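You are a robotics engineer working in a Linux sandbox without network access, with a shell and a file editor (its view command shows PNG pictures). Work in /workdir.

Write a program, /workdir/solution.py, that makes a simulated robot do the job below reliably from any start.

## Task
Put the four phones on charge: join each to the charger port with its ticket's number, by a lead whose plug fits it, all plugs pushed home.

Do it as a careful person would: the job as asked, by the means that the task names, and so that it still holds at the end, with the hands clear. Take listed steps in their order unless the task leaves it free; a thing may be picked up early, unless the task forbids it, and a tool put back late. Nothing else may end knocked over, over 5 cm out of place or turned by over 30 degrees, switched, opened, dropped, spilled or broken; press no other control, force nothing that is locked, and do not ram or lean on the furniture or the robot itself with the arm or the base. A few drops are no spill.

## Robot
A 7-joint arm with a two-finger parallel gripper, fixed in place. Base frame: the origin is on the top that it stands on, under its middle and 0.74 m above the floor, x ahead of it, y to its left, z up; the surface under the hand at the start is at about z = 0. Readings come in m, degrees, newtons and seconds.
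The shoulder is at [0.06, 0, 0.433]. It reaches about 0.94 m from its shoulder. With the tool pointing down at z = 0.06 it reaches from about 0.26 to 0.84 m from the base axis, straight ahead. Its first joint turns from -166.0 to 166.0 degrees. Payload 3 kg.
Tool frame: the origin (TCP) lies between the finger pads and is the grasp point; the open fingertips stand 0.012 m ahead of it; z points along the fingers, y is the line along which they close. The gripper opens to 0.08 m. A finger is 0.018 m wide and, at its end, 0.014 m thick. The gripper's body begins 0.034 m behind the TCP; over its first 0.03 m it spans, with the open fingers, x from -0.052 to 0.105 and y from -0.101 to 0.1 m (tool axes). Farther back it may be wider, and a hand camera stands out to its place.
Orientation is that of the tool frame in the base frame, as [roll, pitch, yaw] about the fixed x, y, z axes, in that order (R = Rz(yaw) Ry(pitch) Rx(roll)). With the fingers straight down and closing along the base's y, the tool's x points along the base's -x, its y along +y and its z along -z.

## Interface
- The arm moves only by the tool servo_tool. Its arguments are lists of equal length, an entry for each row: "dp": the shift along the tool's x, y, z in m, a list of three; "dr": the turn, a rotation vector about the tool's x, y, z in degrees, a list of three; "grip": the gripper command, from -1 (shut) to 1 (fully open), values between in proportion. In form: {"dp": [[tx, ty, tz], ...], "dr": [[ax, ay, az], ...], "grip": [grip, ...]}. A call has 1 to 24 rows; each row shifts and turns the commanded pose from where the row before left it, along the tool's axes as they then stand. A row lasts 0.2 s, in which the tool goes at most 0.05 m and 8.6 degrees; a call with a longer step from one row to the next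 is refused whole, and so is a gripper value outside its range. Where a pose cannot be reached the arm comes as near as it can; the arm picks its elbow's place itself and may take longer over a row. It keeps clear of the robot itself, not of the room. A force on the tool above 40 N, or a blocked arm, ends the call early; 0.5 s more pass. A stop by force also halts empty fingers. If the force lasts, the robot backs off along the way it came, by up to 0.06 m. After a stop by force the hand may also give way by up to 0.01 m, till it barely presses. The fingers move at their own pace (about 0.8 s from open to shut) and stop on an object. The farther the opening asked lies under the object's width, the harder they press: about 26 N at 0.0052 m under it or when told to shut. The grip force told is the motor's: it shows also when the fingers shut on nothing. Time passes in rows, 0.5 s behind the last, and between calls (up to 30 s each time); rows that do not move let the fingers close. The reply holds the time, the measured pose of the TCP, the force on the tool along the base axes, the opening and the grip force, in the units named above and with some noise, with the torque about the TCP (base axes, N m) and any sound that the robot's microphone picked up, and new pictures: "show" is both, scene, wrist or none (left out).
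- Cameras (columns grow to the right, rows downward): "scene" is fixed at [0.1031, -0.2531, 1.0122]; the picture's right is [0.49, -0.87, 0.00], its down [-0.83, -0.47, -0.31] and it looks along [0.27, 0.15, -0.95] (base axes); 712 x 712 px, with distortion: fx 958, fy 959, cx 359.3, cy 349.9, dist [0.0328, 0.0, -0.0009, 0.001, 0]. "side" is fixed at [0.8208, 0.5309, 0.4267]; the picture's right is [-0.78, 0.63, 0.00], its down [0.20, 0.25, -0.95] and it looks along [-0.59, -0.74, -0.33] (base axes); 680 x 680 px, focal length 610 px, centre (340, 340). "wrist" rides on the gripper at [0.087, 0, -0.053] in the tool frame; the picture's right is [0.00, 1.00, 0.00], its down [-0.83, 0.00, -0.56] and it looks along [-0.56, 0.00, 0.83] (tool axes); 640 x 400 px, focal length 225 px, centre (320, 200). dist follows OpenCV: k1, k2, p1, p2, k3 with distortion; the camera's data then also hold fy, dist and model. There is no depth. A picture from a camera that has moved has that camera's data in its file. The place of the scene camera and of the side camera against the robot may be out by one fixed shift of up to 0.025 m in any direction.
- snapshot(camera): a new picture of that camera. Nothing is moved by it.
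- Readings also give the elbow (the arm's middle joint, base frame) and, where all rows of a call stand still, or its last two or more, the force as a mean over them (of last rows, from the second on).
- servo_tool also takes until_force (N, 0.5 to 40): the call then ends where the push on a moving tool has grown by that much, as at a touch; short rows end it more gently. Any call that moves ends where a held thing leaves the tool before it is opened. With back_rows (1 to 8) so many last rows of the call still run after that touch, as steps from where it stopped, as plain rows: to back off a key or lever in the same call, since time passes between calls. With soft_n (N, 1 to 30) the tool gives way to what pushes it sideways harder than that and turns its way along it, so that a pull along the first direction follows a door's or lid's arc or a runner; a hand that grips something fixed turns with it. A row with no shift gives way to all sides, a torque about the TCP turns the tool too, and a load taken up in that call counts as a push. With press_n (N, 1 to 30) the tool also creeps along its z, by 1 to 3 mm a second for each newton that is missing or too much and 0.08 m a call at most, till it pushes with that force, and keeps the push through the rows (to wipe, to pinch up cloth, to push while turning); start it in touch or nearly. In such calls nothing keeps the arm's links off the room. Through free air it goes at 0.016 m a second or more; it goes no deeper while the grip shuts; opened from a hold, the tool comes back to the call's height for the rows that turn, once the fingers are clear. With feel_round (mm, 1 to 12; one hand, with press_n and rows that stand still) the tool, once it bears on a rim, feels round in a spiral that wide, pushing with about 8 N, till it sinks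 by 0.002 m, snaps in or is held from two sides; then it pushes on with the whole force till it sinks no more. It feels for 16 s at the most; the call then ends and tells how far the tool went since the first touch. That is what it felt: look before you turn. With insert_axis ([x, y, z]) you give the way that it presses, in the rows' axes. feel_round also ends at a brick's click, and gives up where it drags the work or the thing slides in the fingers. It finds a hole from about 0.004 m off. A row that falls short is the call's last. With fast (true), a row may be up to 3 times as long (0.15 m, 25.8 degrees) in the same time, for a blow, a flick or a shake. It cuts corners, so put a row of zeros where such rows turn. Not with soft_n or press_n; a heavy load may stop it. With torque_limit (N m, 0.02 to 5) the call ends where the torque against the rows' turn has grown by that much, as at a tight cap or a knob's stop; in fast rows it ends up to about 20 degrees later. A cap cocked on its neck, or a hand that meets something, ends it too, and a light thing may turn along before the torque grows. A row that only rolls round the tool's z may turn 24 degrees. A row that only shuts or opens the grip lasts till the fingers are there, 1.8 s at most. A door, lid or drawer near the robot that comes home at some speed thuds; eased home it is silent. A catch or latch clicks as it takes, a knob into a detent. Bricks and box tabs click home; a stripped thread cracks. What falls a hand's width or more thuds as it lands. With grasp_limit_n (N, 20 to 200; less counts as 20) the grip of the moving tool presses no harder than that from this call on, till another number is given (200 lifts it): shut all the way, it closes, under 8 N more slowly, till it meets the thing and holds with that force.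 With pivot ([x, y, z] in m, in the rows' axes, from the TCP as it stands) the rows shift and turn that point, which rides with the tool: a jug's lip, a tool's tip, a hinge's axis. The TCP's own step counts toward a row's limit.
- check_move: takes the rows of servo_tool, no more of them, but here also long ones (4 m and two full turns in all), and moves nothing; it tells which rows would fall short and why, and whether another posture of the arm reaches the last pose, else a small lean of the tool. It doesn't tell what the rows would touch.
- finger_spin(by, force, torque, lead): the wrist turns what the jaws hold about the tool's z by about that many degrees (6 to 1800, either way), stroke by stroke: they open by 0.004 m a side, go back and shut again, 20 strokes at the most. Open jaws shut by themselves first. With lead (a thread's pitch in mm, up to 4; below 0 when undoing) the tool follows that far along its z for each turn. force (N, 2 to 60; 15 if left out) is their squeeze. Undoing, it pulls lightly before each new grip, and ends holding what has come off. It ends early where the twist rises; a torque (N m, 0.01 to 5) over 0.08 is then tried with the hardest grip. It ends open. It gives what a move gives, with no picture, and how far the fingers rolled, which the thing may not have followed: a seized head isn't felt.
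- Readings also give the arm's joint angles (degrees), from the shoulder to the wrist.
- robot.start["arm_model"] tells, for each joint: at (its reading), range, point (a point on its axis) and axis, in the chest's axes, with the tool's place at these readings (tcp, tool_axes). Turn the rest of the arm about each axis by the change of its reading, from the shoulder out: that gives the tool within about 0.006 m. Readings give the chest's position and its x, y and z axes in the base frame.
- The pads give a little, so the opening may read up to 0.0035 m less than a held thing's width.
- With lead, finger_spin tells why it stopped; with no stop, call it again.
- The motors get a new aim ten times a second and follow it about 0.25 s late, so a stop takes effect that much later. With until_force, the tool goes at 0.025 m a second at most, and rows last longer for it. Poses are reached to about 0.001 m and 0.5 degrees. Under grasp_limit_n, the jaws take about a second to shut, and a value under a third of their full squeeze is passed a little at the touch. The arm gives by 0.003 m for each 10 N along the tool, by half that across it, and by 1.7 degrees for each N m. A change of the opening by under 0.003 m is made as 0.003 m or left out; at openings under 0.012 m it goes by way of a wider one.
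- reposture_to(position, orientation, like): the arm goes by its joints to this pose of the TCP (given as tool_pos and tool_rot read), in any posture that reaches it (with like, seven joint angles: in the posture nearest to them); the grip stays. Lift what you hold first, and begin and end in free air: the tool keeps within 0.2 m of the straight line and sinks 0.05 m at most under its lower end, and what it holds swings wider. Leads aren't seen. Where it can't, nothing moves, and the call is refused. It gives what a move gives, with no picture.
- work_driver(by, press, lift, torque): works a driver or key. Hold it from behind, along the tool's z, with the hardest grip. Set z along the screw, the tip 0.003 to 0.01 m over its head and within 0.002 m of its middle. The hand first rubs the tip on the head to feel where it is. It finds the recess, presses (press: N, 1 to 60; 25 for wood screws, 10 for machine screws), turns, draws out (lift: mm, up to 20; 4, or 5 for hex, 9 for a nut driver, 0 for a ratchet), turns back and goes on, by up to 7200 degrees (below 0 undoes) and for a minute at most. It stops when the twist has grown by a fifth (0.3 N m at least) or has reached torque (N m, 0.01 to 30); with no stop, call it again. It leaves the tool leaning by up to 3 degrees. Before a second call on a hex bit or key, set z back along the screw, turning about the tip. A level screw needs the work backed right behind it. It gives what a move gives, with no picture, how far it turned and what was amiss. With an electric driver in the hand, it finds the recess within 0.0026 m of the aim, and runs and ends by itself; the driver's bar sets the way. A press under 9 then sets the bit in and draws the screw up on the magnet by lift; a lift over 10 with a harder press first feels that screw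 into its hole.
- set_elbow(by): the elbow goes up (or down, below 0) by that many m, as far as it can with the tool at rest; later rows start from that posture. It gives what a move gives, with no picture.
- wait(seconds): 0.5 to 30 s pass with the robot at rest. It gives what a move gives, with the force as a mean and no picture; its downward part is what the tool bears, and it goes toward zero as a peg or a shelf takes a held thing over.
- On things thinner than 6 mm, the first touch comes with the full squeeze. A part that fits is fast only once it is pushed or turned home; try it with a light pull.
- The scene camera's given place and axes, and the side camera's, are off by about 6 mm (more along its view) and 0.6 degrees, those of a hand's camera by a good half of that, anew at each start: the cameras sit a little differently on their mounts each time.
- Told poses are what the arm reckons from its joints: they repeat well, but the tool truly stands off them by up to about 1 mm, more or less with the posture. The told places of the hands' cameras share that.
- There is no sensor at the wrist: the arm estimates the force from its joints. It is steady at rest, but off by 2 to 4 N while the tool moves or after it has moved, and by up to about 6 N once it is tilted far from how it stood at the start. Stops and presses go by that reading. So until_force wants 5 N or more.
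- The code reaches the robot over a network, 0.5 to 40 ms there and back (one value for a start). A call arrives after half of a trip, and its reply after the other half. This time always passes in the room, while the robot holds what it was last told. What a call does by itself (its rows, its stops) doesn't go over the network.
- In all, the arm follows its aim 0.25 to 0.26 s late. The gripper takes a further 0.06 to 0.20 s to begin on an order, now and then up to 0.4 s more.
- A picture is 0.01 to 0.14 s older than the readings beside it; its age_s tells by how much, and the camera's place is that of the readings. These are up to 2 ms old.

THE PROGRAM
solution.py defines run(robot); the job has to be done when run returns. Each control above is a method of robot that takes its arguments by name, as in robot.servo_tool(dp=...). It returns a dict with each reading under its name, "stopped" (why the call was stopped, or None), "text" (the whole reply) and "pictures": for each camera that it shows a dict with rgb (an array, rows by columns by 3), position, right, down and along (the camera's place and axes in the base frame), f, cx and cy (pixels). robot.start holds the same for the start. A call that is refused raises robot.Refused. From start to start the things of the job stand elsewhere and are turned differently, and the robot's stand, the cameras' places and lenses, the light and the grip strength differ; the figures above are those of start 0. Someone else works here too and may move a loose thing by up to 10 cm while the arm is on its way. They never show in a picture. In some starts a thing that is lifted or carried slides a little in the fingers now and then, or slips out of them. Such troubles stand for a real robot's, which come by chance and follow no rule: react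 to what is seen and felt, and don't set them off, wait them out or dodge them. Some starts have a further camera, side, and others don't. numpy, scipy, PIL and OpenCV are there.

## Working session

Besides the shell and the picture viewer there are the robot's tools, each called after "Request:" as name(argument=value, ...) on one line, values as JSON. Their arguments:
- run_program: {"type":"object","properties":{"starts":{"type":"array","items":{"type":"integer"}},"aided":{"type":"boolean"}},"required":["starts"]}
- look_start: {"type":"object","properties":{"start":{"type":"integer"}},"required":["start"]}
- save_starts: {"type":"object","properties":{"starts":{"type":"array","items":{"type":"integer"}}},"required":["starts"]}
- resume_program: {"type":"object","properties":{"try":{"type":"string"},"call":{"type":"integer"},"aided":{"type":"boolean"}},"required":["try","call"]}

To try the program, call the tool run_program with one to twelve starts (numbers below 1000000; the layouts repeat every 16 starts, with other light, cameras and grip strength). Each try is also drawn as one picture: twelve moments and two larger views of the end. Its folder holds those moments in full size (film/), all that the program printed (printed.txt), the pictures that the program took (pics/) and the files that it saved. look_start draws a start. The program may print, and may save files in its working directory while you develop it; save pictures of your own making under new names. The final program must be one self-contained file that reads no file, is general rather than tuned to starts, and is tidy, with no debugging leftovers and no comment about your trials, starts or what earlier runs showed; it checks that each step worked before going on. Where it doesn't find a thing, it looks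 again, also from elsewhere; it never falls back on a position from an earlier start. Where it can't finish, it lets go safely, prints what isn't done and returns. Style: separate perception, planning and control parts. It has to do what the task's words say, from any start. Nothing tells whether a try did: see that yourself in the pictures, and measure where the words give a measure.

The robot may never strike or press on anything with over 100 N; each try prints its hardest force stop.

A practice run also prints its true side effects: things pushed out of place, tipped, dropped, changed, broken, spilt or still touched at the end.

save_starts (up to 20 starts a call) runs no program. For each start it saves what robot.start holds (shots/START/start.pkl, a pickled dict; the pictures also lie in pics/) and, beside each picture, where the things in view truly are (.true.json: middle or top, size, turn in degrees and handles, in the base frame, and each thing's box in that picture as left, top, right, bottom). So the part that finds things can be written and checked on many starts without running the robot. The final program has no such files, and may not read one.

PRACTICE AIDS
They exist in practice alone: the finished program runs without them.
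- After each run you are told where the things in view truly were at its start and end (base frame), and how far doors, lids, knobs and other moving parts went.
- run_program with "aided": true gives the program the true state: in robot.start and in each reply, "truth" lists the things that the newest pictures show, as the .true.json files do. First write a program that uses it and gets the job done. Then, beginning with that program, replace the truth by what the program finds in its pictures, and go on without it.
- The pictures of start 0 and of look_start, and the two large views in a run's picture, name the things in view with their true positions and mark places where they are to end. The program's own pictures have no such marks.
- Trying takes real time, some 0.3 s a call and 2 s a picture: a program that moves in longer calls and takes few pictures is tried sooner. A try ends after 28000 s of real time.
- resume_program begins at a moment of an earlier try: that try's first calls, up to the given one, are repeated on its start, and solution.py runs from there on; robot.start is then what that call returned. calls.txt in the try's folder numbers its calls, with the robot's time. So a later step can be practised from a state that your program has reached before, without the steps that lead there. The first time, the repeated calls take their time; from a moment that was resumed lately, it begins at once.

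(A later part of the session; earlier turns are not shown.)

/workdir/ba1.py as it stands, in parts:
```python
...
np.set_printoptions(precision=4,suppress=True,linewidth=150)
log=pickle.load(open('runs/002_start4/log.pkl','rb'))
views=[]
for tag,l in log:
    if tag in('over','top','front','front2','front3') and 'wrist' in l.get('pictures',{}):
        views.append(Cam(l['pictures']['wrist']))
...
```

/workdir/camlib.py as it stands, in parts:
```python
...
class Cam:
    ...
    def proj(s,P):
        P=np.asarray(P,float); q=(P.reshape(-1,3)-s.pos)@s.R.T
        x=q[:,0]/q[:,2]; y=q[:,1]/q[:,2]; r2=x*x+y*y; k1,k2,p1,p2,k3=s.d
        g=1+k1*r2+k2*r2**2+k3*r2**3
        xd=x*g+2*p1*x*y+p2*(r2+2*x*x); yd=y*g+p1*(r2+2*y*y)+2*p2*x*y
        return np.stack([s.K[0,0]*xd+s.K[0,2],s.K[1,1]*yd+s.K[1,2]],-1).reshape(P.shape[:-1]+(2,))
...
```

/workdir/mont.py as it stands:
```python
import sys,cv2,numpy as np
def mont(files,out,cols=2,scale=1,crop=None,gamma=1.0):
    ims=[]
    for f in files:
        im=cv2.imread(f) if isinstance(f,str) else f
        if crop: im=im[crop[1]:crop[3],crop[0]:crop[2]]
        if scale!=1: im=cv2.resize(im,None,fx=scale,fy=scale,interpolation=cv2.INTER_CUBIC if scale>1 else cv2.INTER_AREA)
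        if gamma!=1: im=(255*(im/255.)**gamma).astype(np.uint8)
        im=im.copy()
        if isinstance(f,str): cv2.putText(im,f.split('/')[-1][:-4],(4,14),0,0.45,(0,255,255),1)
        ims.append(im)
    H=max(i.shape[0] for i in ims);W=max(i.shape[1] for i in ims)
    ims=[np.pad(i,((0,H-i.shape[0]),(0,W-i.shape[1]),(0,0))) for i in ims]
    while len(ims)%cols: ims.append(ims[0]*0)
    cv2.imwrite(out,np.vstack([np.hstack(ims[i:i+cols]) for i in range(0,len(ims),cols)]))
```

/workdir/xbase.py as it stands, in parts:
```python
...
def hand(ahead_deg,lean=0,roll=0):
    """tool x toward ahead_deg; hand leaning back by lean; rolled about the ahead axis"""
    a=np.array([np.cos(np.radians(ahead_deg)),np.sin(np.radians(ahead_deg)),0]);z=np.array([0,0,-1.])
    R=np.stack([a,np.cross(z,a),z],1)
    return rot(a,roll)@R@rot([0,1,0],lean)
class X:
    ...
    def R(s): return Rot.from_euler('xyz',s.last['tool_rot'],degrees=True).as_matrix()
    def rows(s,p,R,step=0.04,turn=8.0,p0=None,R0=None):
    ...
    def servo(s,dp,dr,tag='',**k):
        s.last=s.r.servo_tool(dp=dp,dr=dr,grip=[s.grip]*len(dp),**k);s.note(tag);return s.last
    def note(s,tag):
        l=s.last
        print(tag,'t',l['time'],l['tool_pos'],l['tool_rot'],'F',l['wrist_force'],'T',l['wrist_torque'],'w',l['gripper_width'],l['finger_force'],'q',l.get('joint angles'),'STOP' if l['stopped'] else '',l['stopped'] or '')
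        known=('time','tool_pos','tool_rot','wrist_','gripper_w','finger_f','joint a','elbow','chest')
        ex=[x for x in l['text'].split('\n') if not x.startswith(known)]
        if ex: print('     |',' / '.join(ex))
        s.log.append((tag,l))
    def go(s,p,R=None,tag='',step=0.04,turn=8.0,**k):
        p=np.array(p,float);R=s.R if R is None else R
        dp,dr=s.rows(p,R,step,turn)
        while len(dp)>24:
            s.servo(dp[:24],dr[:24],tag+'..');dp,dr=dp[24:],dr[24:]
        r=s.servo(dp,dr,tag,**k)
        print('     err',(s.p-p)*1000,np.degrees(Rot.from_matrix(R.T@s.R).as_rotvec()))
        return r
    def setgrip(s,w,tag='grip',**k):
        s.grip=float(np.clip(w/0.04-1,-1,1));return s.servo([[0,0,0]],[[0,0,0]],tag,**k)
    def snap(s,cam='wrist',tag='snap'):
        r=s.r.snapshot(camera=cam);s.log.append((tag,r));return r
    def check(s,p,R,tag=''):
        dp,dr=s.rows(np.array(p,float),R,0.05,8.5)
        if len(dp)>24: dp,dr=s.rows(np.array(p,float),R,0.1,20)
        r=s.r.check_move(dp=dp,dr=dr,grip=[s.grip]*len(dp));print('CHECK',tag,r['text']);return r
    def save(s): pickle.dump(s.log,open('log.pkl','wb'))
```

View /workdir/dbg/a.png

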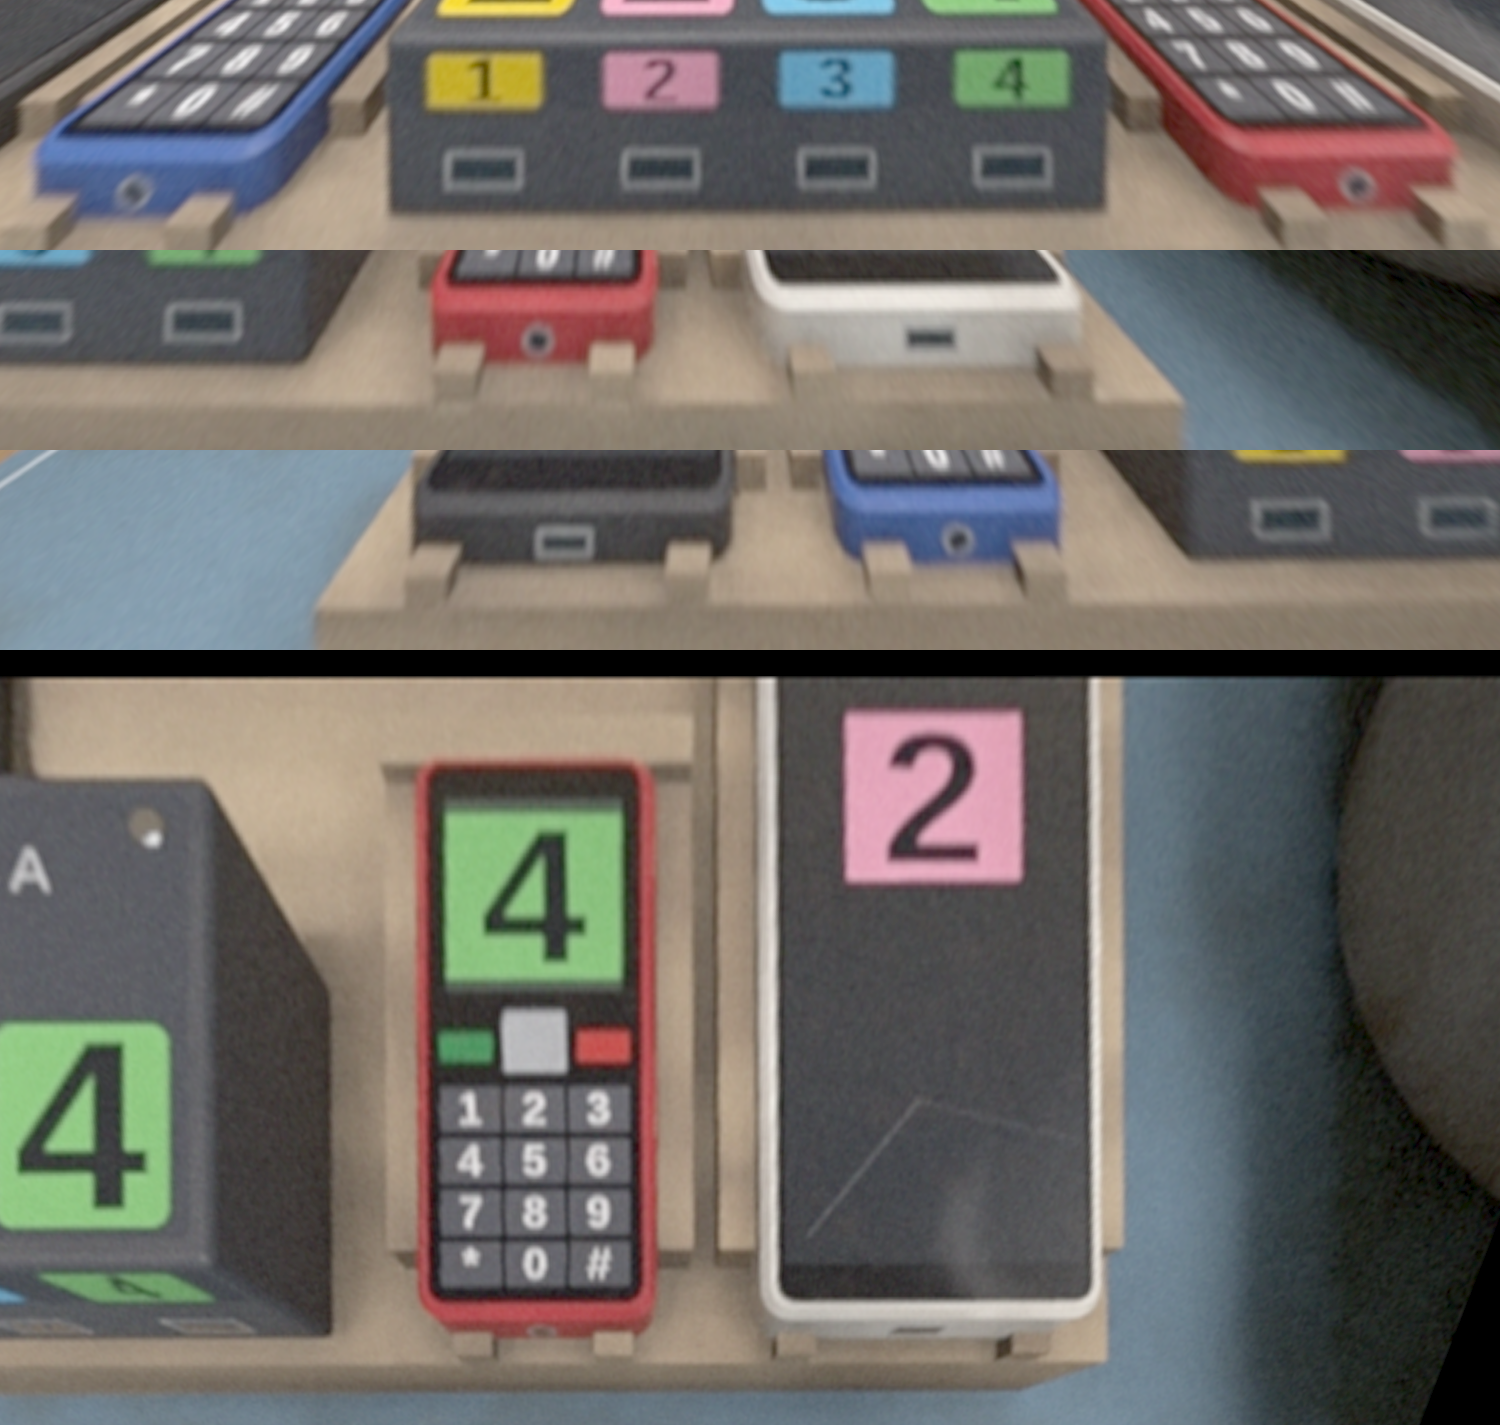

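```bash
cd /workdir; cat > ba2.py <<'E'
from camlib import *
import copy,sys
from scipy.optimize import least_squares
from scipy.spatial.transform import Rotation as Rot
from scipy.ndimage import gaussian_filter1d
np.set_printoptions(precision=2,suppress=True,linewidth=150)
log=pickle.load(open('runs/002_start4/log.pkl','rb'))
views=[Cam(l['pictures']['wrist']) for tag,l in log if tag in('over','top','front','front2','front3') and 'wrist' in l.get('pictures',{})]
O=np.array([0.44,0.135,0])
X,Y,Z=np.eye(3)
L={}
for i,x in enumerate([.051,.017,-.017,-.051]):
    L[f'top{i+1}']=dict(p=O+[x,-.023,.064],u=X,v=Y,n=Z,h=(.014,.016),k='rect')
    L[f'fr{i+1}']=dict(p=O+[x,-.002,.0555],u=X,v=Z,n=Y,h=(.0115,.0055),k='rect')
    L[f'port{i+1}']=dict(p=O+[x,-.002,.038],u=X,v=Z,n=Y,h=(.009,.006),k='sym')
for n,x,y in [('3',.197,-.104),('1',.118,-.085),('4',-.118,-.085),('2',-.197,-.104)]:
    L['tick'+n]=dict(p=O+[x,y,.042],u=X,v=Y,n=Z,h=(.018,.017),k='rect')
    L['sock'+n]=dict(p=O+[x,0,.035],u=X,v=Z,n=Y,h=(.007,.004) if n in '23' else (.0045,.004),k='sym')
def adj(c,e):
    d=copy.copy(c);d.pos=c.pos+c.R.T@e[:3];d.R=Rot.from_rotvec(e[3:6]).as_matrix()@c.R;return d
r=0.0001
def patch(c,l,m):
    us=np.arange(-l['h'][0]-m,l['h'][0]+m+r/2,r);vs=np.arange(-l['h'][1]-m,l['h'][1]+m+r/2,r)
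    U,V=np.meshgrid(us,vs);P=l['p']+U[...,None]*l['u']+V[...,None]*l['v']
    uv=c.proj(P).astype(np.float32)
    if uv.min()<2 or uv[...,0].max()>637 or uv[...,1].max()>397: return None
    return cv2.remap(c.rgb.astype(np.float32),uv[...,0],uv[...,1],cv2.INTER_CUBIC),us,vs
def meas(c,l,m):
    d=c.pos-l['p'];
    if d@l['n']/np.linalg.norm(d)<0.4: return None
    q=patch(c,l,m)
    if q is None: return None
    im,us,vs=q;s=im.max(2)
    if l['k']=='rect':
        out=[]
        for ax,(w,h,o,ho) in enumerate([(us,l['h'][0],vs,l['h'][1]),(vs,l['h'][1],us,l['h'][0])]):
            a=s if ax==0 else s.T
            pr=np.percentile(a[np.abs(o)<0.7*ho],80,axis=0);g=gaussian_filter1d(pr,4,order=1)
            lo=np.abs(w+h)<m*.8;hi=np.abs(w-h)<m*.8
            out.append((w[lo][g[lo].argmax()],w[hi][g[hi].argmin()]))
        cu,cv=np.mean(out,1);sz=np.diff(out,axis=1).ravel()
    else:
        k=int(round(m/r));s=im.min(2) ;t=s[k:-k,k:-k][::-1,::-1]
        cc=cv2.matchTemplate(s,t,cv2.TM_CCOEFF_NORMED);j,i=np.unravel_index(cc.argmax(),cc.shape)
        cu,cv=(i-k)*r/2,(j-k)*r/2;sz=[0,0]
    return c.proj(l['p']+cu*l['u']+cv*l['v']),sz
e=np.zeros(6)
for it,m in enumerate([.005,.004,.003,.002,.002]):
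    obs=[]
    for vi,c in enumerate(views):
        for n,l in L.items():
            if it<2 and not n.startswith(('top','tick')): continue
            q=meas(adj(c,e),l,m)
            if q: obs.append((vi,n,*q))
    names=sorted({o[1] for o in obs})
    def f(x):
        P={n:L[n]['p']+x[6+3*i:9+3*i]/1000 for i,n in enumerate(names)}
        cs=[adj(c,x[:6]/1000) for c in views]
        return np.r_[np.concatenate([cs[vi].proj(P[n])-uv for vi,n,uv,sz in obs]),x[6:]*0.02,x[:3]/30,x[3:6]/30]
    s=least_squares(f,np.r_[e*1000,np.zeros(3*len(names))],loss='soft_l1',f_scale=0.3)
    e=s.x[:6]/1000
    for i,n in enumerate(names): L[n]['p']=L[n]['p']+s.x[6+3*i:9+3*i]/1000
    res=s.fun[:2*len(obs)].reshape(-1,2)
    print(it,len(obs),'e',e*1000,'rms',np.sqrt((res**2).mean()),np.median(np.abs(res)))
for n in names: print(n,(L[n]['p']-O)*1000,np.median([o[3] for o in obs if o[1]==n],0)*1000,sum(o[1]==n for o in obs))
for vi in range(len(views)): print(vi,np.mean([r_ for r_,o in zip(res,obs) if o[0]==vi],0),np.std([r_ for r_,o in zip(res,obs) if o[0]==vi],0))
pickle.dump(e,open('dbg/e4.pkl','wb'))
E
python3 ba2.py
```

```text
0 48 e [ 1.39  0.71  1.54  1.06 -2.09 -3.6 ] rms 0.1785507042476818 0.13681818435526338
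1 48 e [ 1.98  0.77  1.57  0.95 -2.04 -3.58] rms 0.17507123681489153 0.13129388420679788
2 97 e [ 1.73  0.82  1.48  0.95 -3.45 -3.86] rms 0.5415504033541835 0.11539354786330591
3 96 e [ 2.51  0.88  1.48  1.07 -3.32 -3.92] rms 0.3378762563627626 0.11707027764717282
4 96 e [ 3.19  1.02  1.53  0.91 -3.06 -3.85] rms 0.34070832110192173 0.12876457649484507
fr1 [47.55 -0.16 55.68] [21.85 10.7 ] 4
fr2 [13.7  -0.13 55.72] [22.05 10.55] 4
fr3 [-20.25  -0.59  55.37] [21.9  10.55] 4
fr4 [-54.25  -0.51  55.42] [21.75 10.4 ] 4
port1 [47.88 -0.5  38.09] [0. 0.] 4
port2 [13.9  -0.47 38.3 ] [0. 0.] 6
port3 [-18.32  -1.87  36.71] [0. 0.] 6
port4 [-54.28  -0.15  38.58] [0. 0.] 4
sock1 [115.11   1.24  36.11] [0. 0.] 4
sock2 [-199.7     0.61   35.65] [0. 0.] 2
sock3 [193.84  -0.79  33.62] [0. 0.] 2
sock4 [-121.21   -0.01   34.78] [0. 0.] 4
tick1 [114.6  -83.61  41.57] [35.05 33.05] 6
tick2 [-200.1  -102.78   41.83] [35.15 33.45] 4
tick3 [ 193.5  -102.63   41.57] [35.2 34.1] 3
tick4 [-121.09  -83.27   41.95] [35.1 33.1] 6
top1 [ 47.59 -22.4   63.64] [27.75 32.3 ] 8
top2 [ 13.67 -22.49  63.65] [27.8 32.2] 6
top3 [-20.33 -22.56  63.56] [27.7 32.4] 7
top4 [-54.3  -22.41  63.69] [27.7 32.2] 8
0 [-0.04  0.12] [0.13 0.15]
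1 [ 0.15 -0.03] [0.15 0.12]
2 [-0.18 -0.23] [0.75 0.17]
3 [-0.1   0.24] [0.05 0.14]
4 [-0.16 -0.06] [0.42 0.32]
5 [0.23 0.04] [0.59 0.15]
6 [0.14 0.09] [0.02 0.07]
7 [-0.12  0.11] [0.23 0.22]
8 [0.05 0.11] [0.08 0.07]
9 [ 0.3  -0.25] [0.09 0.04]
10 [-0.08  0.09] [0.14 0.11]
```

```bash
cd /workdir
cat > m3.py <<'E'
from camlib import *
import copy
from scipy.spatial.transform import Rotation as Rot
log=pickle.load(open('runs/002_start4/log.pkl','rb'))
e=np.array([0,1.02,1.53,0.91,-3.06,-3.85])/1000
def adj(c,e):
    d=copy.copy(c);d.pos=c.pos+c.R.T@e[:3];d.R=Rot.from_rotvec(e[3:6]).as_matrix()@c.R;return d
vs=[adj(Cam(l['pictures']['wrist']),e) for t,l in log if t=='plug']
ims=[]
for c,(x,y,yaw) in zip(vs,[(0.662,0.235,176),(0.717,0.229,176),(0.537,0.25,-179),(0.481,0.248,-179),(0.316,0.196,-171)]):
    a=np.radians(yaw+90);u=np.array([np.cos(a),np.sin(a),0]);v=np.array([u[1],-u[0],0])
    r=0.0001
    V,U=np.meshgrid(np.arange(-.012,.012,r),np.arange(.03,-.035,-r))
    uv=c.proj(np.array([x,y,0.0065])+U[...,None]*u+V[...,None]*v).astype(np.float32)
    im=cv2.remap(c.rgb,uv[...,0],uv[...,1],cv2.INTER_CUBIC)[:,:,::-1];im=(255*(im/255.)**0.6).astype(np.uint8).copy()
    for k in range(0,650,10): im[k,:(14 if k%50==0 else 6)]=(0,255,255)
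    for k in range(0,240,10): im[:(14 if k%40==0 else 6),k]=(0,255,255)
    ims.append(im)
cv2.imwrite('dbg/a.png',np.hstack(ims))
E
python3 m3.py
```

```text
(no output)
```

View /workdir/dbg/a.png

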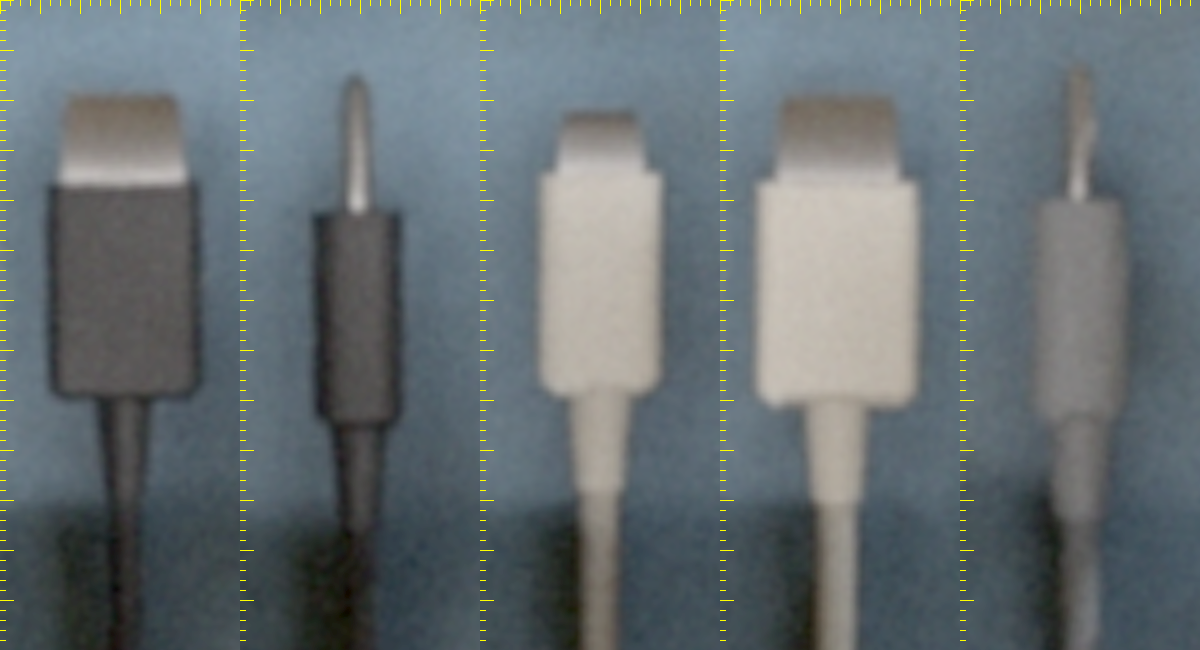

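```bash
cd /workdir
python3 - <<'E'
s=open('/workdir/xbase.py').read()
s=s.replace("known=('time',","known=('joints allow','mean force','time',")
s=s.replace("""        print('     err',(s.p-p)*1000,np.degrees(Rot.from_matrix(R.T@s.R).as_rotvec()))\n""","")
s=s.replace("""'T',l['wrist_torque'],'w',l['gripper_width'],l['finger_force'],'q',l.get('joint angles'),""","""'w',l['gripper_width'],l['finger_force'],""")
s+='''
    def truth(s,name):
        for tag,l in s.log[::-1]+[('',s.r.start)]:
            for t in l.get('truth') or []:
                if t['name']==name: return t
    def show_truth(s,*names):
        for n in names:
            t=s.truth(n);print('   TRUTH',n,t['centre'],t.get('yaw'),t.get('tilt'),t.get('foot_top_z'))
    def shift(s,d,tag='',n=1,still=0,**k):
        dp=[(s.R.T@np.array(d,float)/n).tolist()]*n+[[0,0,0]]*still
        return s.servo(dp,[[0,0,0]]*len(dp),tag,**k)
    def exact(s,p,R=None,tag='',**k):
        R=s.R if R is None else R
        s.go(p,R,tag);s.servo([[0,0,0]]*2,[[0,0,0]]*2,tag+' settle')
        dp,dr=s.rows(np.array(p,float),R);return s.servo(dp+[[0,0,0]]*2,dr+[[0,0,0]]*2,tag+' fine',**k)
TIP={'wide':.009,'flat':.0062,'round':.014};WID={'wide':.016,'flat':.012,'round':.009}
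def az(a): return np.array([np.cos(np.radians(a)),np.sin(np.radians(a)),0])
UP=np.array([0,0,1.])
def pick(x,name,lean=20,back=0.012):
    """returns the body's front-centre in tool axes"""
    t=x.truth(name);kind=name.split()[1];a=t['yaw']+90;u=az(a)
    front=np.array(t['centre'])+u*((0.032+TIP[kind])/2-TIP[kind]);front[2]=0.0045 if kind=='round' else 0.004
    R=hand(a,lean);th=np.radians(lean)
    p=front-u*back;p[2]=0.012*np.cos(th)+0.009*np.sin(th)+0.0008
    x.grip=0.03/0.04-1
    x.go(p+[0,0,0.05],R,'above')
    x.exact(p,R,'down',show='wrist')
    x.setgrip(0,show='wrist');x.show_truth(name)
    f=x.R.T@(front-x.p);f[1]=0
    x.shift([0,0,0.045],'lift',n=2,still=2,show='both');x.show_truth(name)
    return f
'''
open('/workdir/xbase.py','w').write(s)
E
cat > x2.py <<'E'
def run(robot):
    x=X(robot)
    try:
        O=np.array([0.44,0.135,0])
        f=pick(x,'white wide plug')
        R=hand(-90,20);port=O+[0.017,0,0.0385]
        home=port-R@f
        x.exact(home+[0,0.03,0],R,'standoff',show='both');x.show_truth('white wide plug','white flat plug');x.snap('side')
        x.exact(home+[0,0.012,0],R,'near',show='wrist')
        for i in range(16):
            x.shift([0,-0.001,0],f'step {11-i}',still=2)
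            if abs(x.last['wrist_force'][1])>25: break
        x.snap('wrist');x.snap('side');x.show_truth('white wide plug','white flat plug')
        for i in range(6):
            x.shift([0,0.001,0],f'back',still=2)
        x.snap('wrist');x.snap('side');x.show_truth('white wide plug','white flat plug')
        x.shift([0,-0.008,0],'push',n=4,until_force=20)
        x.setgrip(0.020,show='wrist')
        x.shift([0,0.02,0.05],'lift',n=2,still=1,show='both');x.snap('side');x.show_truth('white wide plug','white flat plug')
    finally: x.save()
E
cat xbase.py x2.py > solution.py
```

```text
(no output)
```

Request:
run_program(starts=[4], aided=true)

```text
start 4: the program ran to its end; ended at 43 s after 43 calls; force stops 0; side effects: none; picture: runs/003_start4/film.png
truly, at the start (base frame, m): black charging lead middle [0.697, 0.353, 0.002]; black wide plug middle [0.662, 0.235, 0.004], turned 176.0 degrees; black round plug middle [0.717, 0.229, 0.004], turned 176.0 degrees; white charging lead middle [0.508, 0.368, 0.002]; white wide plug middle [0.481, 0.248, 0.004], turned -179.0 degrees; white flat plug middle [0.537, 0.25, 0.004], turned -179.0 degrees; grey charging lead middle [0.324, 0.321, 0.002]; grey wide plug middle [0.371, 0.207, 0.004], turned -171.0 degrees; grey round plug middle [0.316, 0.196, 0.004], turned -171.0 degrees; orange charging lead middle [0.194, 0.396, 0.002]; orange wide plug middle [0.256, 0.29, 0.004], turned -163.0 degrees; orange flat plug middle [0.202, 0.274, 0.004], turned -163.0 degrees; blue customer phone middle [0.558, 0.079, 0.035], turned 180.0 degrees; black customer phone middle [0.637, 0.066, 0.035], turned 180.0 degrees; red customer phone middle [0.322, 0.079, 0.035], turned 180.0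 degrees; white customer phone middle [0.243, 0.066, 0.035], turned 180.0 degrees
truly, at the end (base frame, m): black charging lead middle [0.697, 0.353, 0.002]; black wide plug middle [0.662, 0.235, 0.004], turned 176.0 degrees; black round plug middle [0.717, 0.229, 0.004], turned 176.0 degrees; white charging lead middle [0.466, 0.305, 0.011]; white wide plug middle [0.457, 0.147, 0.039], turned 180.0 degrees; white flat plug middle [0.537, 0.25, 0.004], turned 179.0 degrees; grey charging lead middle [0.324, 0.321, 0.002]; grey wide plug middle [0.371, 0.207, 0.004], turned -171.0 degrees; grey round plug middle [0.316, 0.196, 0.004], turned -171.0 degrees; orange charging lead middle [0.194, 0.396, 0.002]; orange wide plug middle [0.256, 0.29, 0.004], turned -163.0 degrees; orange flat plug middle [0.202, 0.274, 0.004], turned -163.0 degrees; blue customer phone middle [0.558, 0.079, 0.035], turned 180.0 degrees; red customer phone middle [0.322, 0.079, 0.035], turned 180.0 degrees; black customer phone middle [0.637, 0.066, 0.035], turned 180.0 degrees; white customer phone middle [0.243, 0.066, 0.035], turned 180.0 degrees
, -20.1, -90.0] F [-0.2, 2.9, 1.6] w 0.0152 28.1  
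step 7 t 19.9 [0.4571, 0.1549, 0.0495] [179.9, -20.0, -90.0] F [-1.2, 3.8, 0.2] w 0.0152 28.3  
step 6 t 21.1 [0.4572, 0.1545, 0.0495] [179.9, -20.0, -90.0] F [-1.4, 4.8, -0.1] w 0.0152 28.0  
step 5 t 22.2 [0.457, 0.154, 0.0494] [179.9, -19.9, -89.9] F [-0.4, 6.1, -0.6] w 0.0152 28.0  
step 4 t 23.3 [0.4569, 0.1538, 0.0494] [179.9, -19.9, -89.9] F [-0.1, 7.1, -1.0] w 0.0152 27.8  
step 3 t 24.5 [0.457, 0.1531, 0.0495] [180.0, -19.8, -89.9] F [1.1, 8.0, -1.5] w 0.0152 28.1  
step 2 t 25.6 [0.4568, 0.1524, 0.0497] [179.9, -19.8, -89.9] F [-0.6, 8.2, -1.4] w 0.0152 27.7  
step 1 t 26.7 [0.4568, 0.1521, 0.0497] [179.9, -19.7, -89.9] F [-0.7, 9.2, -1.4] w 0.0152 28.0  
step 0 t 27.9 [0.4566, 0.152, 0.0495] [-180.0, -19.6, -89.8] F [0.8, 10.6, -2.1] w 0.0152 27.8  
step -1 t 29.0 [0.4567, 0.1516, 0.0495] [179.9, -19.6, -89.8] F [-1.2, 11.5, -2.0] w 0.0152 28.3  
step -2 t 30.1 [0.4568, 0.151, 0.0496] [180.0, -19.5, -89.8] F [-0.1, 12.8, -2.6] w 0.0152 28.3  
step -3 t 31.2 [0.4568, 0.1509, 0.0497] [180.0, -19.4, -89.7] F [0.1, 13.5, -2.9] w 0.0152 28.4  
step -4 t 32.4 [0.457, 0.1477, 0.0495] [180.0, -19.7, -90.0] F [-0.5, 9.5, -1.7] w 0.0152 27.9  
     | heard: snap
   TRUTH white wide plug [0.457, 0.147, 0.039] 180.0 90 [0.035, 0.043]
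   TRUTH white flat plug [0.537, 0.25, 0.004] 179.0 90 [0.0, 0.008]
back t 33.6 [0.457, 0.1477, 0.0495] [180.0, -19.7, -90.0] F [-0.2, 9.0, -1.5] w 0.0152 27.9  
back t 34.7 [0.457, 0.1476, 0.0495] [180.0, -19.6, -90.0] F [0.7, 6.0, -0.9] w 0.0152 27.6  
back t 35.8 [0.457, 0.1477, 0.0495] [180.0, -19.7, -90.0] F [-0.7, 4.2, -0.2] w 0.0152 27.7  
back t 37.0 [0.457, 0.1477, 0.0494] [180.0, -19.8, -90.0] F [-0.5, 0.9, -0.1] w 0.0152 27.9  
back t 38.1 [0.4571, 0.1477, 0.0494] [179.9, -19.9, -90.0] F [-2.3, -1.6, 0.7] w 0.0152 28.4  
back t 39.2 [0.4571, 0.1477, 0.0494] [179.9, -20.1, -90.1] F [-1.5, -4.3, 1.1] w 0.0152 27.7  
   TRUTH white wide plug [0.457, 0.147, 0.039] 180.0 91 [0.034, 0.043]
   TRUTH white flat plug [0.537, 0.25, 0.004] 179.0 90 [0.0, 0.008]
push t 40.6 [0.457, 0.1476, 0.0496] [-179.9, -19.2, -89.9] F [-1.3, 13.0, -3.0] w 0.0152 28.0  
grip t 42.0 [0.4569, 0.1476, 0.0495] [-179.9, -19.3, -89.9] F [-1.0, 0.8, -0.3] w 0.0201 0.1  
lift t 43.1 [0.4576, 0.162, 0.0989] [179.8, -19.7, -89.8] F [-0.5, -0.1, -0.1] w 0.0201 0.1  
   TRUTH white wide plug [0.457, 0.147, 0.039] 180.0 90 [0.035, 0.043]
   TRUTH white flat plug [0.537, 0.25, 0.004] 179.0 90 [0.0, 0.008]
```

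```bash
cd /workdir; cut -c1-220 $(ls -d runs/* | tail -1)/printed.txt; ls $(ls -d runs/* | tail -1)/pics/*.png | xargs -n1 basename | tr '\n' ' '
```

```text
above t 3.0 [0.481, 0.2484, 0.0654] [179.9, -20.1, -88.7] F [-0.9, 0.2, 0.8] w 0.0301 0.0  
down t 3.9 [0.4808, 0.2485, 0.0148] [179.9, -19.9, -89.3] F [0.2, 1.6, 1.3] w 0.0301 0.0  
down settle t 4.8 [0.4808, 0.2484, 0.0148] [179.9, -19.9, -89.3] F [0.2, 1.1, 0.9] w 0.0301 0.0  
down fine t 6.0 [0.4812, 0.2488, 0.0148] [179.9, -19.9, -88.8] F [0.0, 1.5, 1.2] w 0.0301 0.1  
grip t 6.9 [0.4812, 0.2488, 0.0149] [179.9, -19.9, -88.8] F [0.2, 1.5, 1.3] w 0.0152 28.5  
   TRUTH white wide plug [0.481, 0.248, 0.004] -179.0 90 [0.0, 0.008]
lift t 8.2 [0.4806, 0.2493, 0.0602] [179.9, -19.9, -88.8] F [-0.8, 1.1, 0.7] w 0.0152 28.0  
   TRUTH white wide plug [0.481, 0.249, 0.049] -179.0 90 [0.045, 0.054]
standoff t 9.3 [0.4573, 0.177, 0.0497] [-179.6, -20.0, -90.3] F [-0.5, 1.1, 0.6] w 0.0152 28.0  
standoff settle t 10.3 [0.4572, 0.1769, 0.0496] [-179.6, -20.0, -90.2] F [-0.6, 1.0, 0.6] w 0.0152 28.0  
standoff fine t 11.4 [0.4573, 0.177, 0.0496] [179.9, -20.1, -90.0] F [-0.9, 0.5, 0.7] w 0.0152 28.2  
   TRUTH white wide plug [0.457, 0.177, 0.039] 180.0 90 [0.035, 0.043]
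   TRUTH white flat plug [0.537, 0.25, 0.004] 179.0 90 [0.0, 0.008]
near t 12.2 [0.4568, 0.1597, 0.0496] [179.9, -20.0, -90.0] F [-0.7, 1.7, 0.2] w 0.0152 27.9  
near settle t 13.1 [0.4567, 0.1599, 0.0495] [179.9, -20.1, -90.0] F [-0.7, 1.7, 0.2] w 0.0152 28.4  
near fine t 14.3 [0.4566, 0.159, 0.049] [179.9, -20.1, -90.0] F [-0.5, 1.0, -0.3] w 0.0152 27.8  
step 11 t 15.4 [0.4575, 0.1585, 0.0491] [179.9, -20.1, -90.0] F [-0.7, 1.1, -0.2] w 0.0152 28.4  
step 10 t 16.5 [0.4571, 0.1577, 0.0489] [179.9, -20.1, -90.0] F [-1.1, 1.1, 0.1] w 0.0152 28.2  
step 9 t 17.7 [0.4576, 0.1562, 0.0488] [179.9, -20.1, -90.0] F [-0.8, 1.1, 0.1] w 0.0152 28.6  
step 8 t 18.8 [0.4572, 0.1558, 0.0493] [179.9, -20.1, -90.0] F [-0.2, 2.9, 1.6] w 0.0152 28.1  
step 7 t 19.9 [0.4571, 0.1549, 0.0495] [179.9, -20.0, -90.0] F [-1.2, 3.8, 0.2] w 0.0152 28.3  
step 6 t 21.1 [0.4572, 0.1545, 0.0495] [179.9, -20.0, -90.0] F [-1.4, 4.8, -0.1] w 0.0152 28.0  
step 5 t 22.2 [0.457, 0.154, 0.0494] [179.9, -19.9, -89.9] F [-0.4, 6.1, -0.6] w 0.0152 28.0  
step 4 t 23.3 [0.4569, 0.1538, 0.0494] [179.9, -19.9, -89.9] F [-0.1, 7.1, -1.0] w 0.0152 27.8  
step 3 t 24.5 [0.457, 0.1531, 0.0495] [180.0, -19.8, -89.9] F [1.1, 8.0, -1.5] w 0.0152 28.1  
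step 2 t 25.6 [0.4568, 0.1524, 0.0497] [179.9, -19.8, -89.9] F [-0.6, 8.2, -1.4] w 0.0152 27.7  
step 1 t 26.7 [0.4568, 0.1521, 0.0497] [179.9, -19.7, -89.9] F [-0.7, 9.2, -1.4] w 0.0152 28.0  
step 0 t 27.9 [0.4566, 0.152, 0.0495] [-180.0, -19.6, -89.8] F [0.8, 10.6, -2.1] w 0.0152 27.8  
step -1 t 29.0 [0.4567, 0.1516, 0.0495] [179.9, -19.6, -89.8] F [-1.2, 11.5, -2.0] w 0.0152 28.3  
step -2 t 30.1 [0.4568, 0.151, 0.0496] [180.0, -19.5, -89.8] F [-0.1, 12.8, -2.6] w 0.0152 28.3  
step -3 t 31.2 [0.4568, 0.1509, 0.0497] [180.0, -19.4, -89.7] F [0.1, 13.5, -2.9] w 0.0152 28.4  
step -4 t 32.4 [0.457, 0.1477, 0.0495] [180.0, -19.7, -90.0] F [-0.5, 9.5, -1.7] w 0.0152 27.9  
     | heard: snap
   TRUTH white wide plug [0.457, 0.147, 0.039] 180.0 90 [0.035, 0.043]
   TRUTH white flat plug [0.537, 0.25, 0.004] 179.0 90 [0.0, 0.008]
back t 33.6 [0.457, 0.1477, 0.0495] [180.0, -19.7, -90.0] F [-0.2, 9.0, -1.5] w 0.0152 27.9  
back t 34.7 [0.457, 0.1476, 0.0495] [180.0, -19.6, -90.0] F [0.7, 6.0, -0.9] w 0.0152 27.6  
back t 35.8 [0.457, 0.1477, 0.0495] [180.0, -19.7, -90.0] F [-0.7, 4.2, -0.2] w 0.0152 27.7  
back t 37.0 [0.457, 0.1477, 0.0494] [180.0, -19.8, -90.0] F [-0.5, 0.9, -0.1] w 0.0152 27.9  
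back t 38.1 [0.4571, 0.1477, 0.0494] [179.9, -19.9, -90.0] F [-2.3, -1.6, 0.7] w 0.0152 28.4  
back t 39.2 [0.4571, 0.1477, 0.0494] [179.9, -20.1, -90.1] F [-1.5, -4.3, 1.1] w 0.0152 27.7  
   TRUTH white wide plug [0.457, 0.147, 0.039] 180.0 91 [0.034, 0.043]
   TRUTH white flat plug [0.537, 0.25, 0.004] 179.0 90 [0.0, 0.008]
push t 40.6 [0.457, 0.1476, 0.0496] [-179.9, -19.2, -89.9] F [-1.3, 13.0, -3.0] w 0.0152 28.0  
grip t 42.0 [0.4569, 0.1476, 0.0495] [-179.9, -19.3, -89.9] F [-1.0, 0.8, -0.3] w 0.0201 0.1  
lift t 43.1 [0.4576, 0.162, 0.0989] [179.8, -19.7, -89.8] F [-0.5, -0.1, -0.1] w 0.0201 0.1  
   TRUTH white wide plug [0.457, 0.147, 0.039] 180.0 90 [0.035, 0.043]
   TRUTH white flat plug [0.537, 0.25, 0.004] 179.0 90 [0.0, 0.008]
000_scene.png 000_side.png 000_wrist.png 004_wrist.png 006_wrist.png 007_scene.png 007_wrist.png 010_scene.png 010_wrist.png 011_side.png 014_wrist.png 034_wrist.png 035_side.png 044_wrist.png 045_side.png 047_wrist.png 048_scene.png 048_wrist.png 049_side.png 
```

```bash
cd /workdir; python3 -c "
from mont import *
d='runs/003_start4/pics/'
mont([d+f'{i:03d}_wrist.png' for i in [4,6,10,14,34,48]],'dbg/a.png',cols=3,crop=(210,100,430,380),scale=2,gamma=0.8)
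mont([d+'049_side.png'],'dbg/b.png',cols=1,crop=(0,300,500,620),scale=2,gamma=0.8)
mont(['dbg/a.png','dbg/b.png'],'dbg/a.png',cols=1)
import pickle
log=pickle.load(open('runs/003_start4/log.pkl','rb'))
for t,l in log:
    if 'heard' in l: print(t,l['heard'],list(l))
"
```

```text
step -4 snap ['stopped', 'text', 'time', 'tool_pos', 'tool_rot', 'wrist_force', 'mean force', 'wrist_torque', 'gripper_width', 'finger_force', 'joint angles', 'elbow', "joints allow a turn about the tool's z of", 'chest position', 'chest axes', 'heard', 'truth', 'pictures']
```

View /workdir/dbg/a.png

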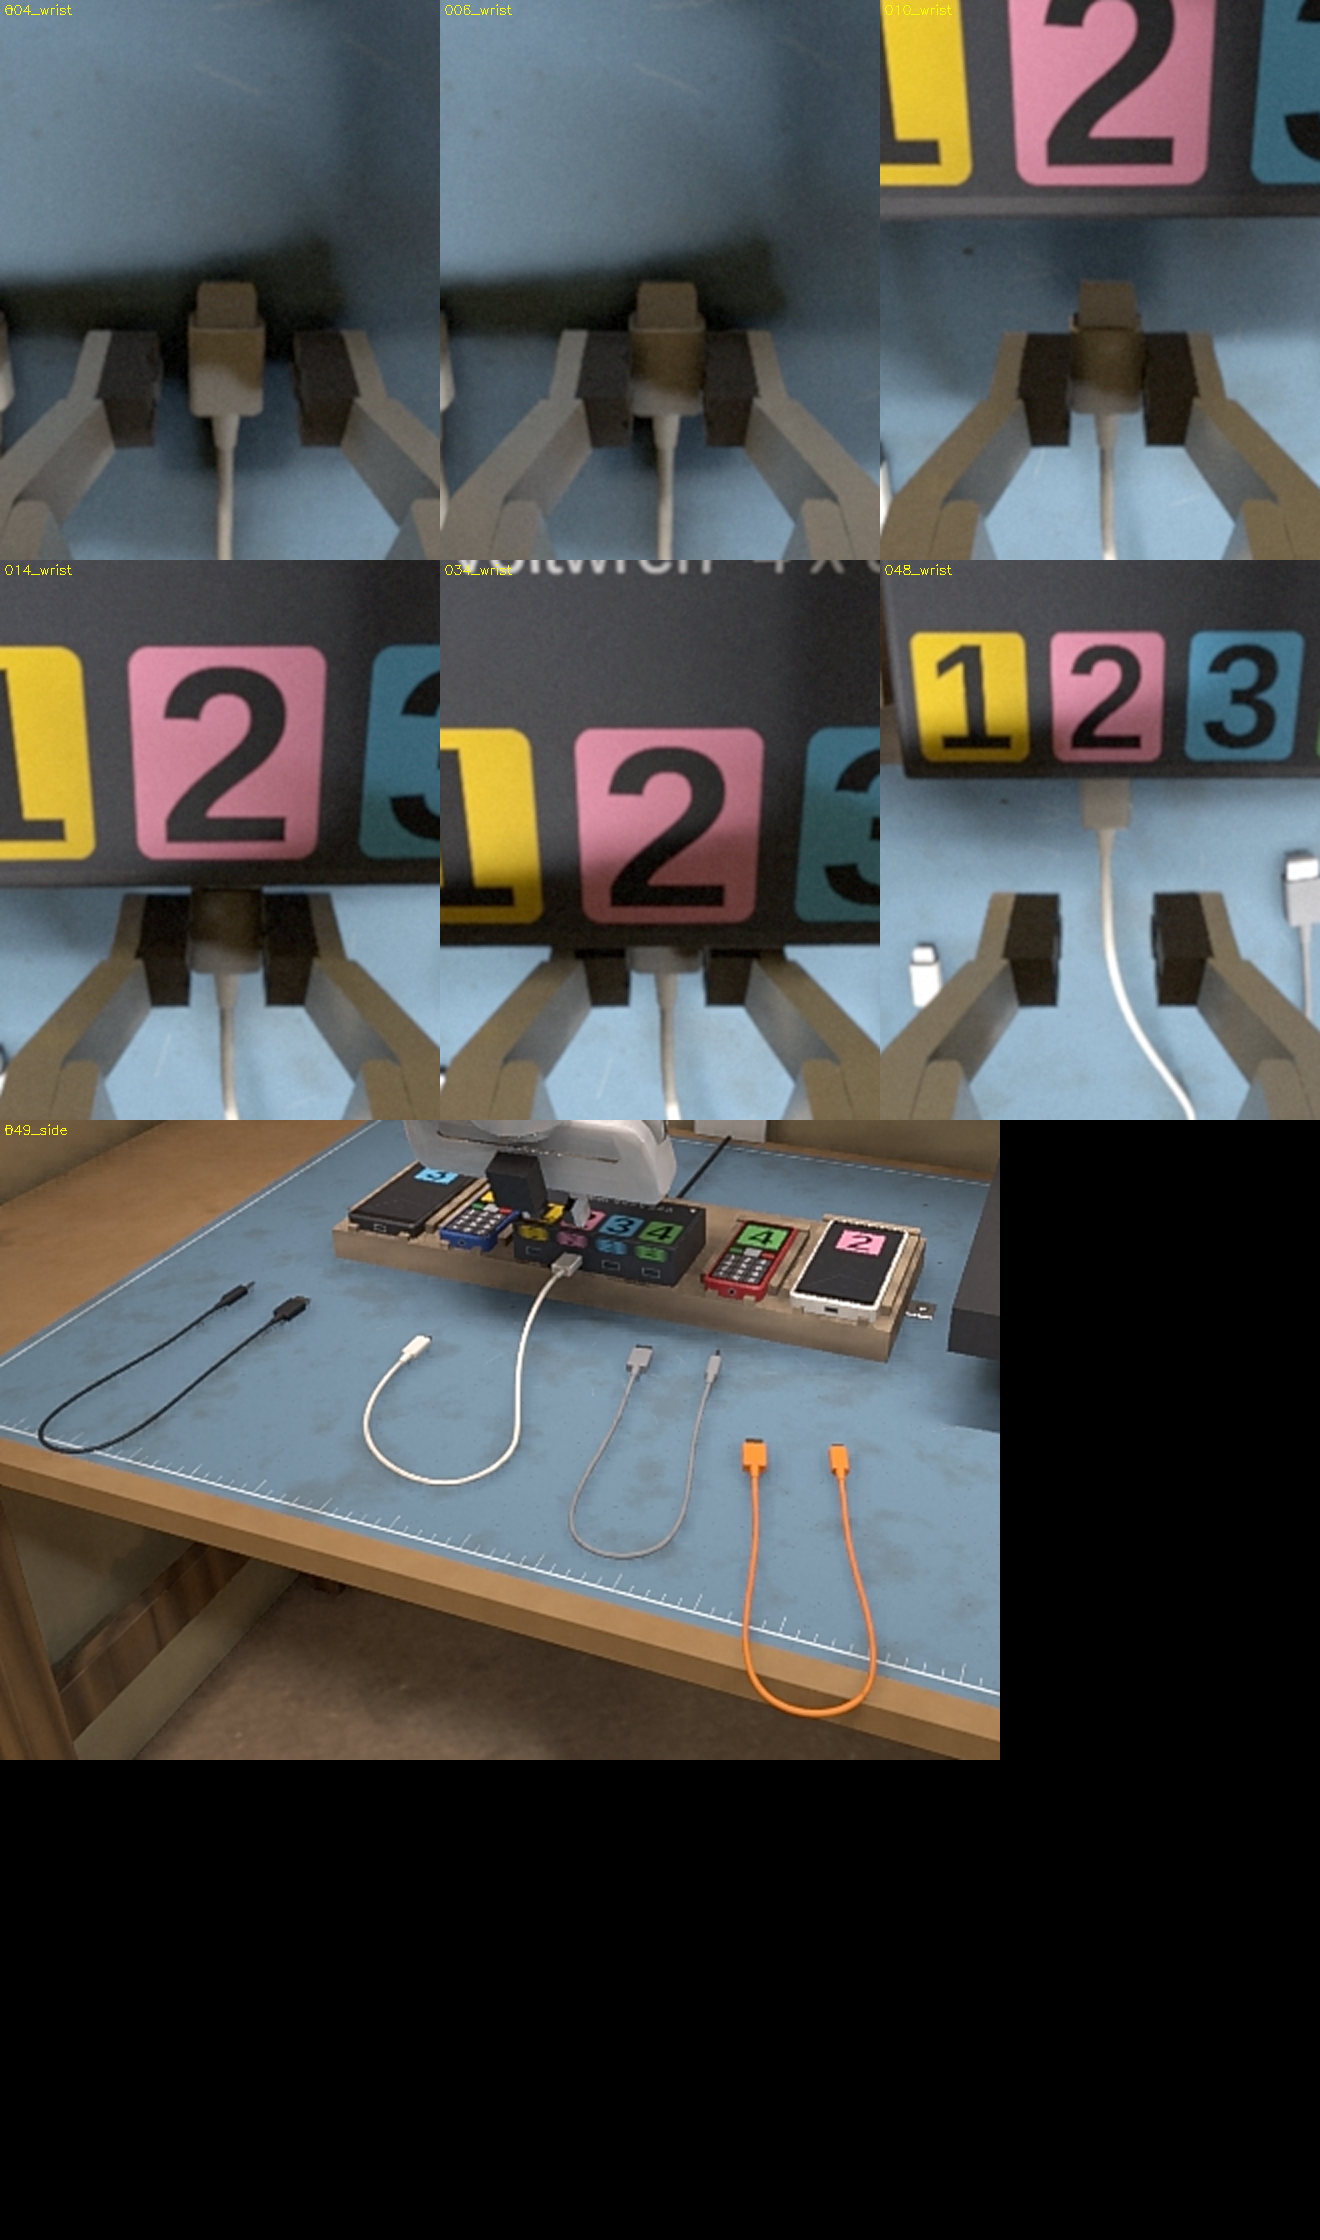

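```bash
cd /workdir
python3 - <<'E'
s=open('/workdir/xbase.py').read()
s=s.replace("        print(tag,'t'","        s.pr(tag,'t'").replace("if ex: print(","if ex: s.pr(").replace("t=s.truth(n);print(","t=s.truth(n);s.pr(").replace(";print('CHECK'",";s.pr('CHECK'")
s=s.replace("    def save(s): pickle.dump(s.log,open('log.pkl','wb'))","""    def pr(s,*a): s.txt=getattr(s,'txt','')+' '.join(map(str,a))+'\\n'
    def save(s): pickle.dump(s.log,open('log.pkl','wb'));open('log.txt','w').write(s.txt)""")
open('/workdir/xbase.py','w').write(s)
E
cat > x3.py <<'E'
def run(robot):
    x=X(robot)
    try:
        O=np.array([0.44,0.135,0])
        R=hand(-90,20)
        for name,port in [('white flat plug',O+[0.197,0,0.035]),('grey round plug',O+[-0.118,0,0.035]),('grey wide plug',O+[-0.051,0,0.0385])]:
            f=pick(x,name);L=TIP[name.split()[1]]
            home=port-R@f
            x.exact(home+[0,0.035,0],R,'standoff',show='wrist');x.show_truth(name)
            for dx,dz in [(0,0),(1,0),(-1,0),(0,1),(0,-1),(2,0),(-2,0),(0,2),(0,-2),(3,0),(0,3)]:
                x.exact(home+[dx/1000,L+0.002,dz/1000],R,'near');p0=x.p;F0=np.array(x.last['wrist_force'])
                x.shift([0,-0.0075,0],'probe',n=5,still=2)
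                x.pr('RES',name,dx,dz,'from',(p0-home)*1000,'to',(x.p-home)*1000,'depth %.1f'%((home[1]+L-x.p[1])*1000),'F',np.array(x.last['wrist_force'])-F0,x.last.get('heard'))
                x.shift([0,0.012,0],'back',n=3,still=1)
            x.exact(home+[0,0.035,0],R,'standoff',show='wrist');x.show_truth(name)
            x.exact(home+[0.002,L+0.002,0.002],R,'near')
            x.servo([[0,0,0]]*6,[[0,0,0]]*6,'RES feel',press_n=20,feel_round=5,insert_axis=(R.T@[0,-1,0]).tolist(),show='wrist');x.show_truth(name)
            x.pr('RES off',(x.p-home)*1000)
            x.setgrip(0.020)
            x.shift([0,0.02,0.05],'lift',n=2,still=1,show='both');x.show_truth(name)
    finally: x.save()
E
cat xbase.py x3.py > solution.py
```

```text
(no output)
```

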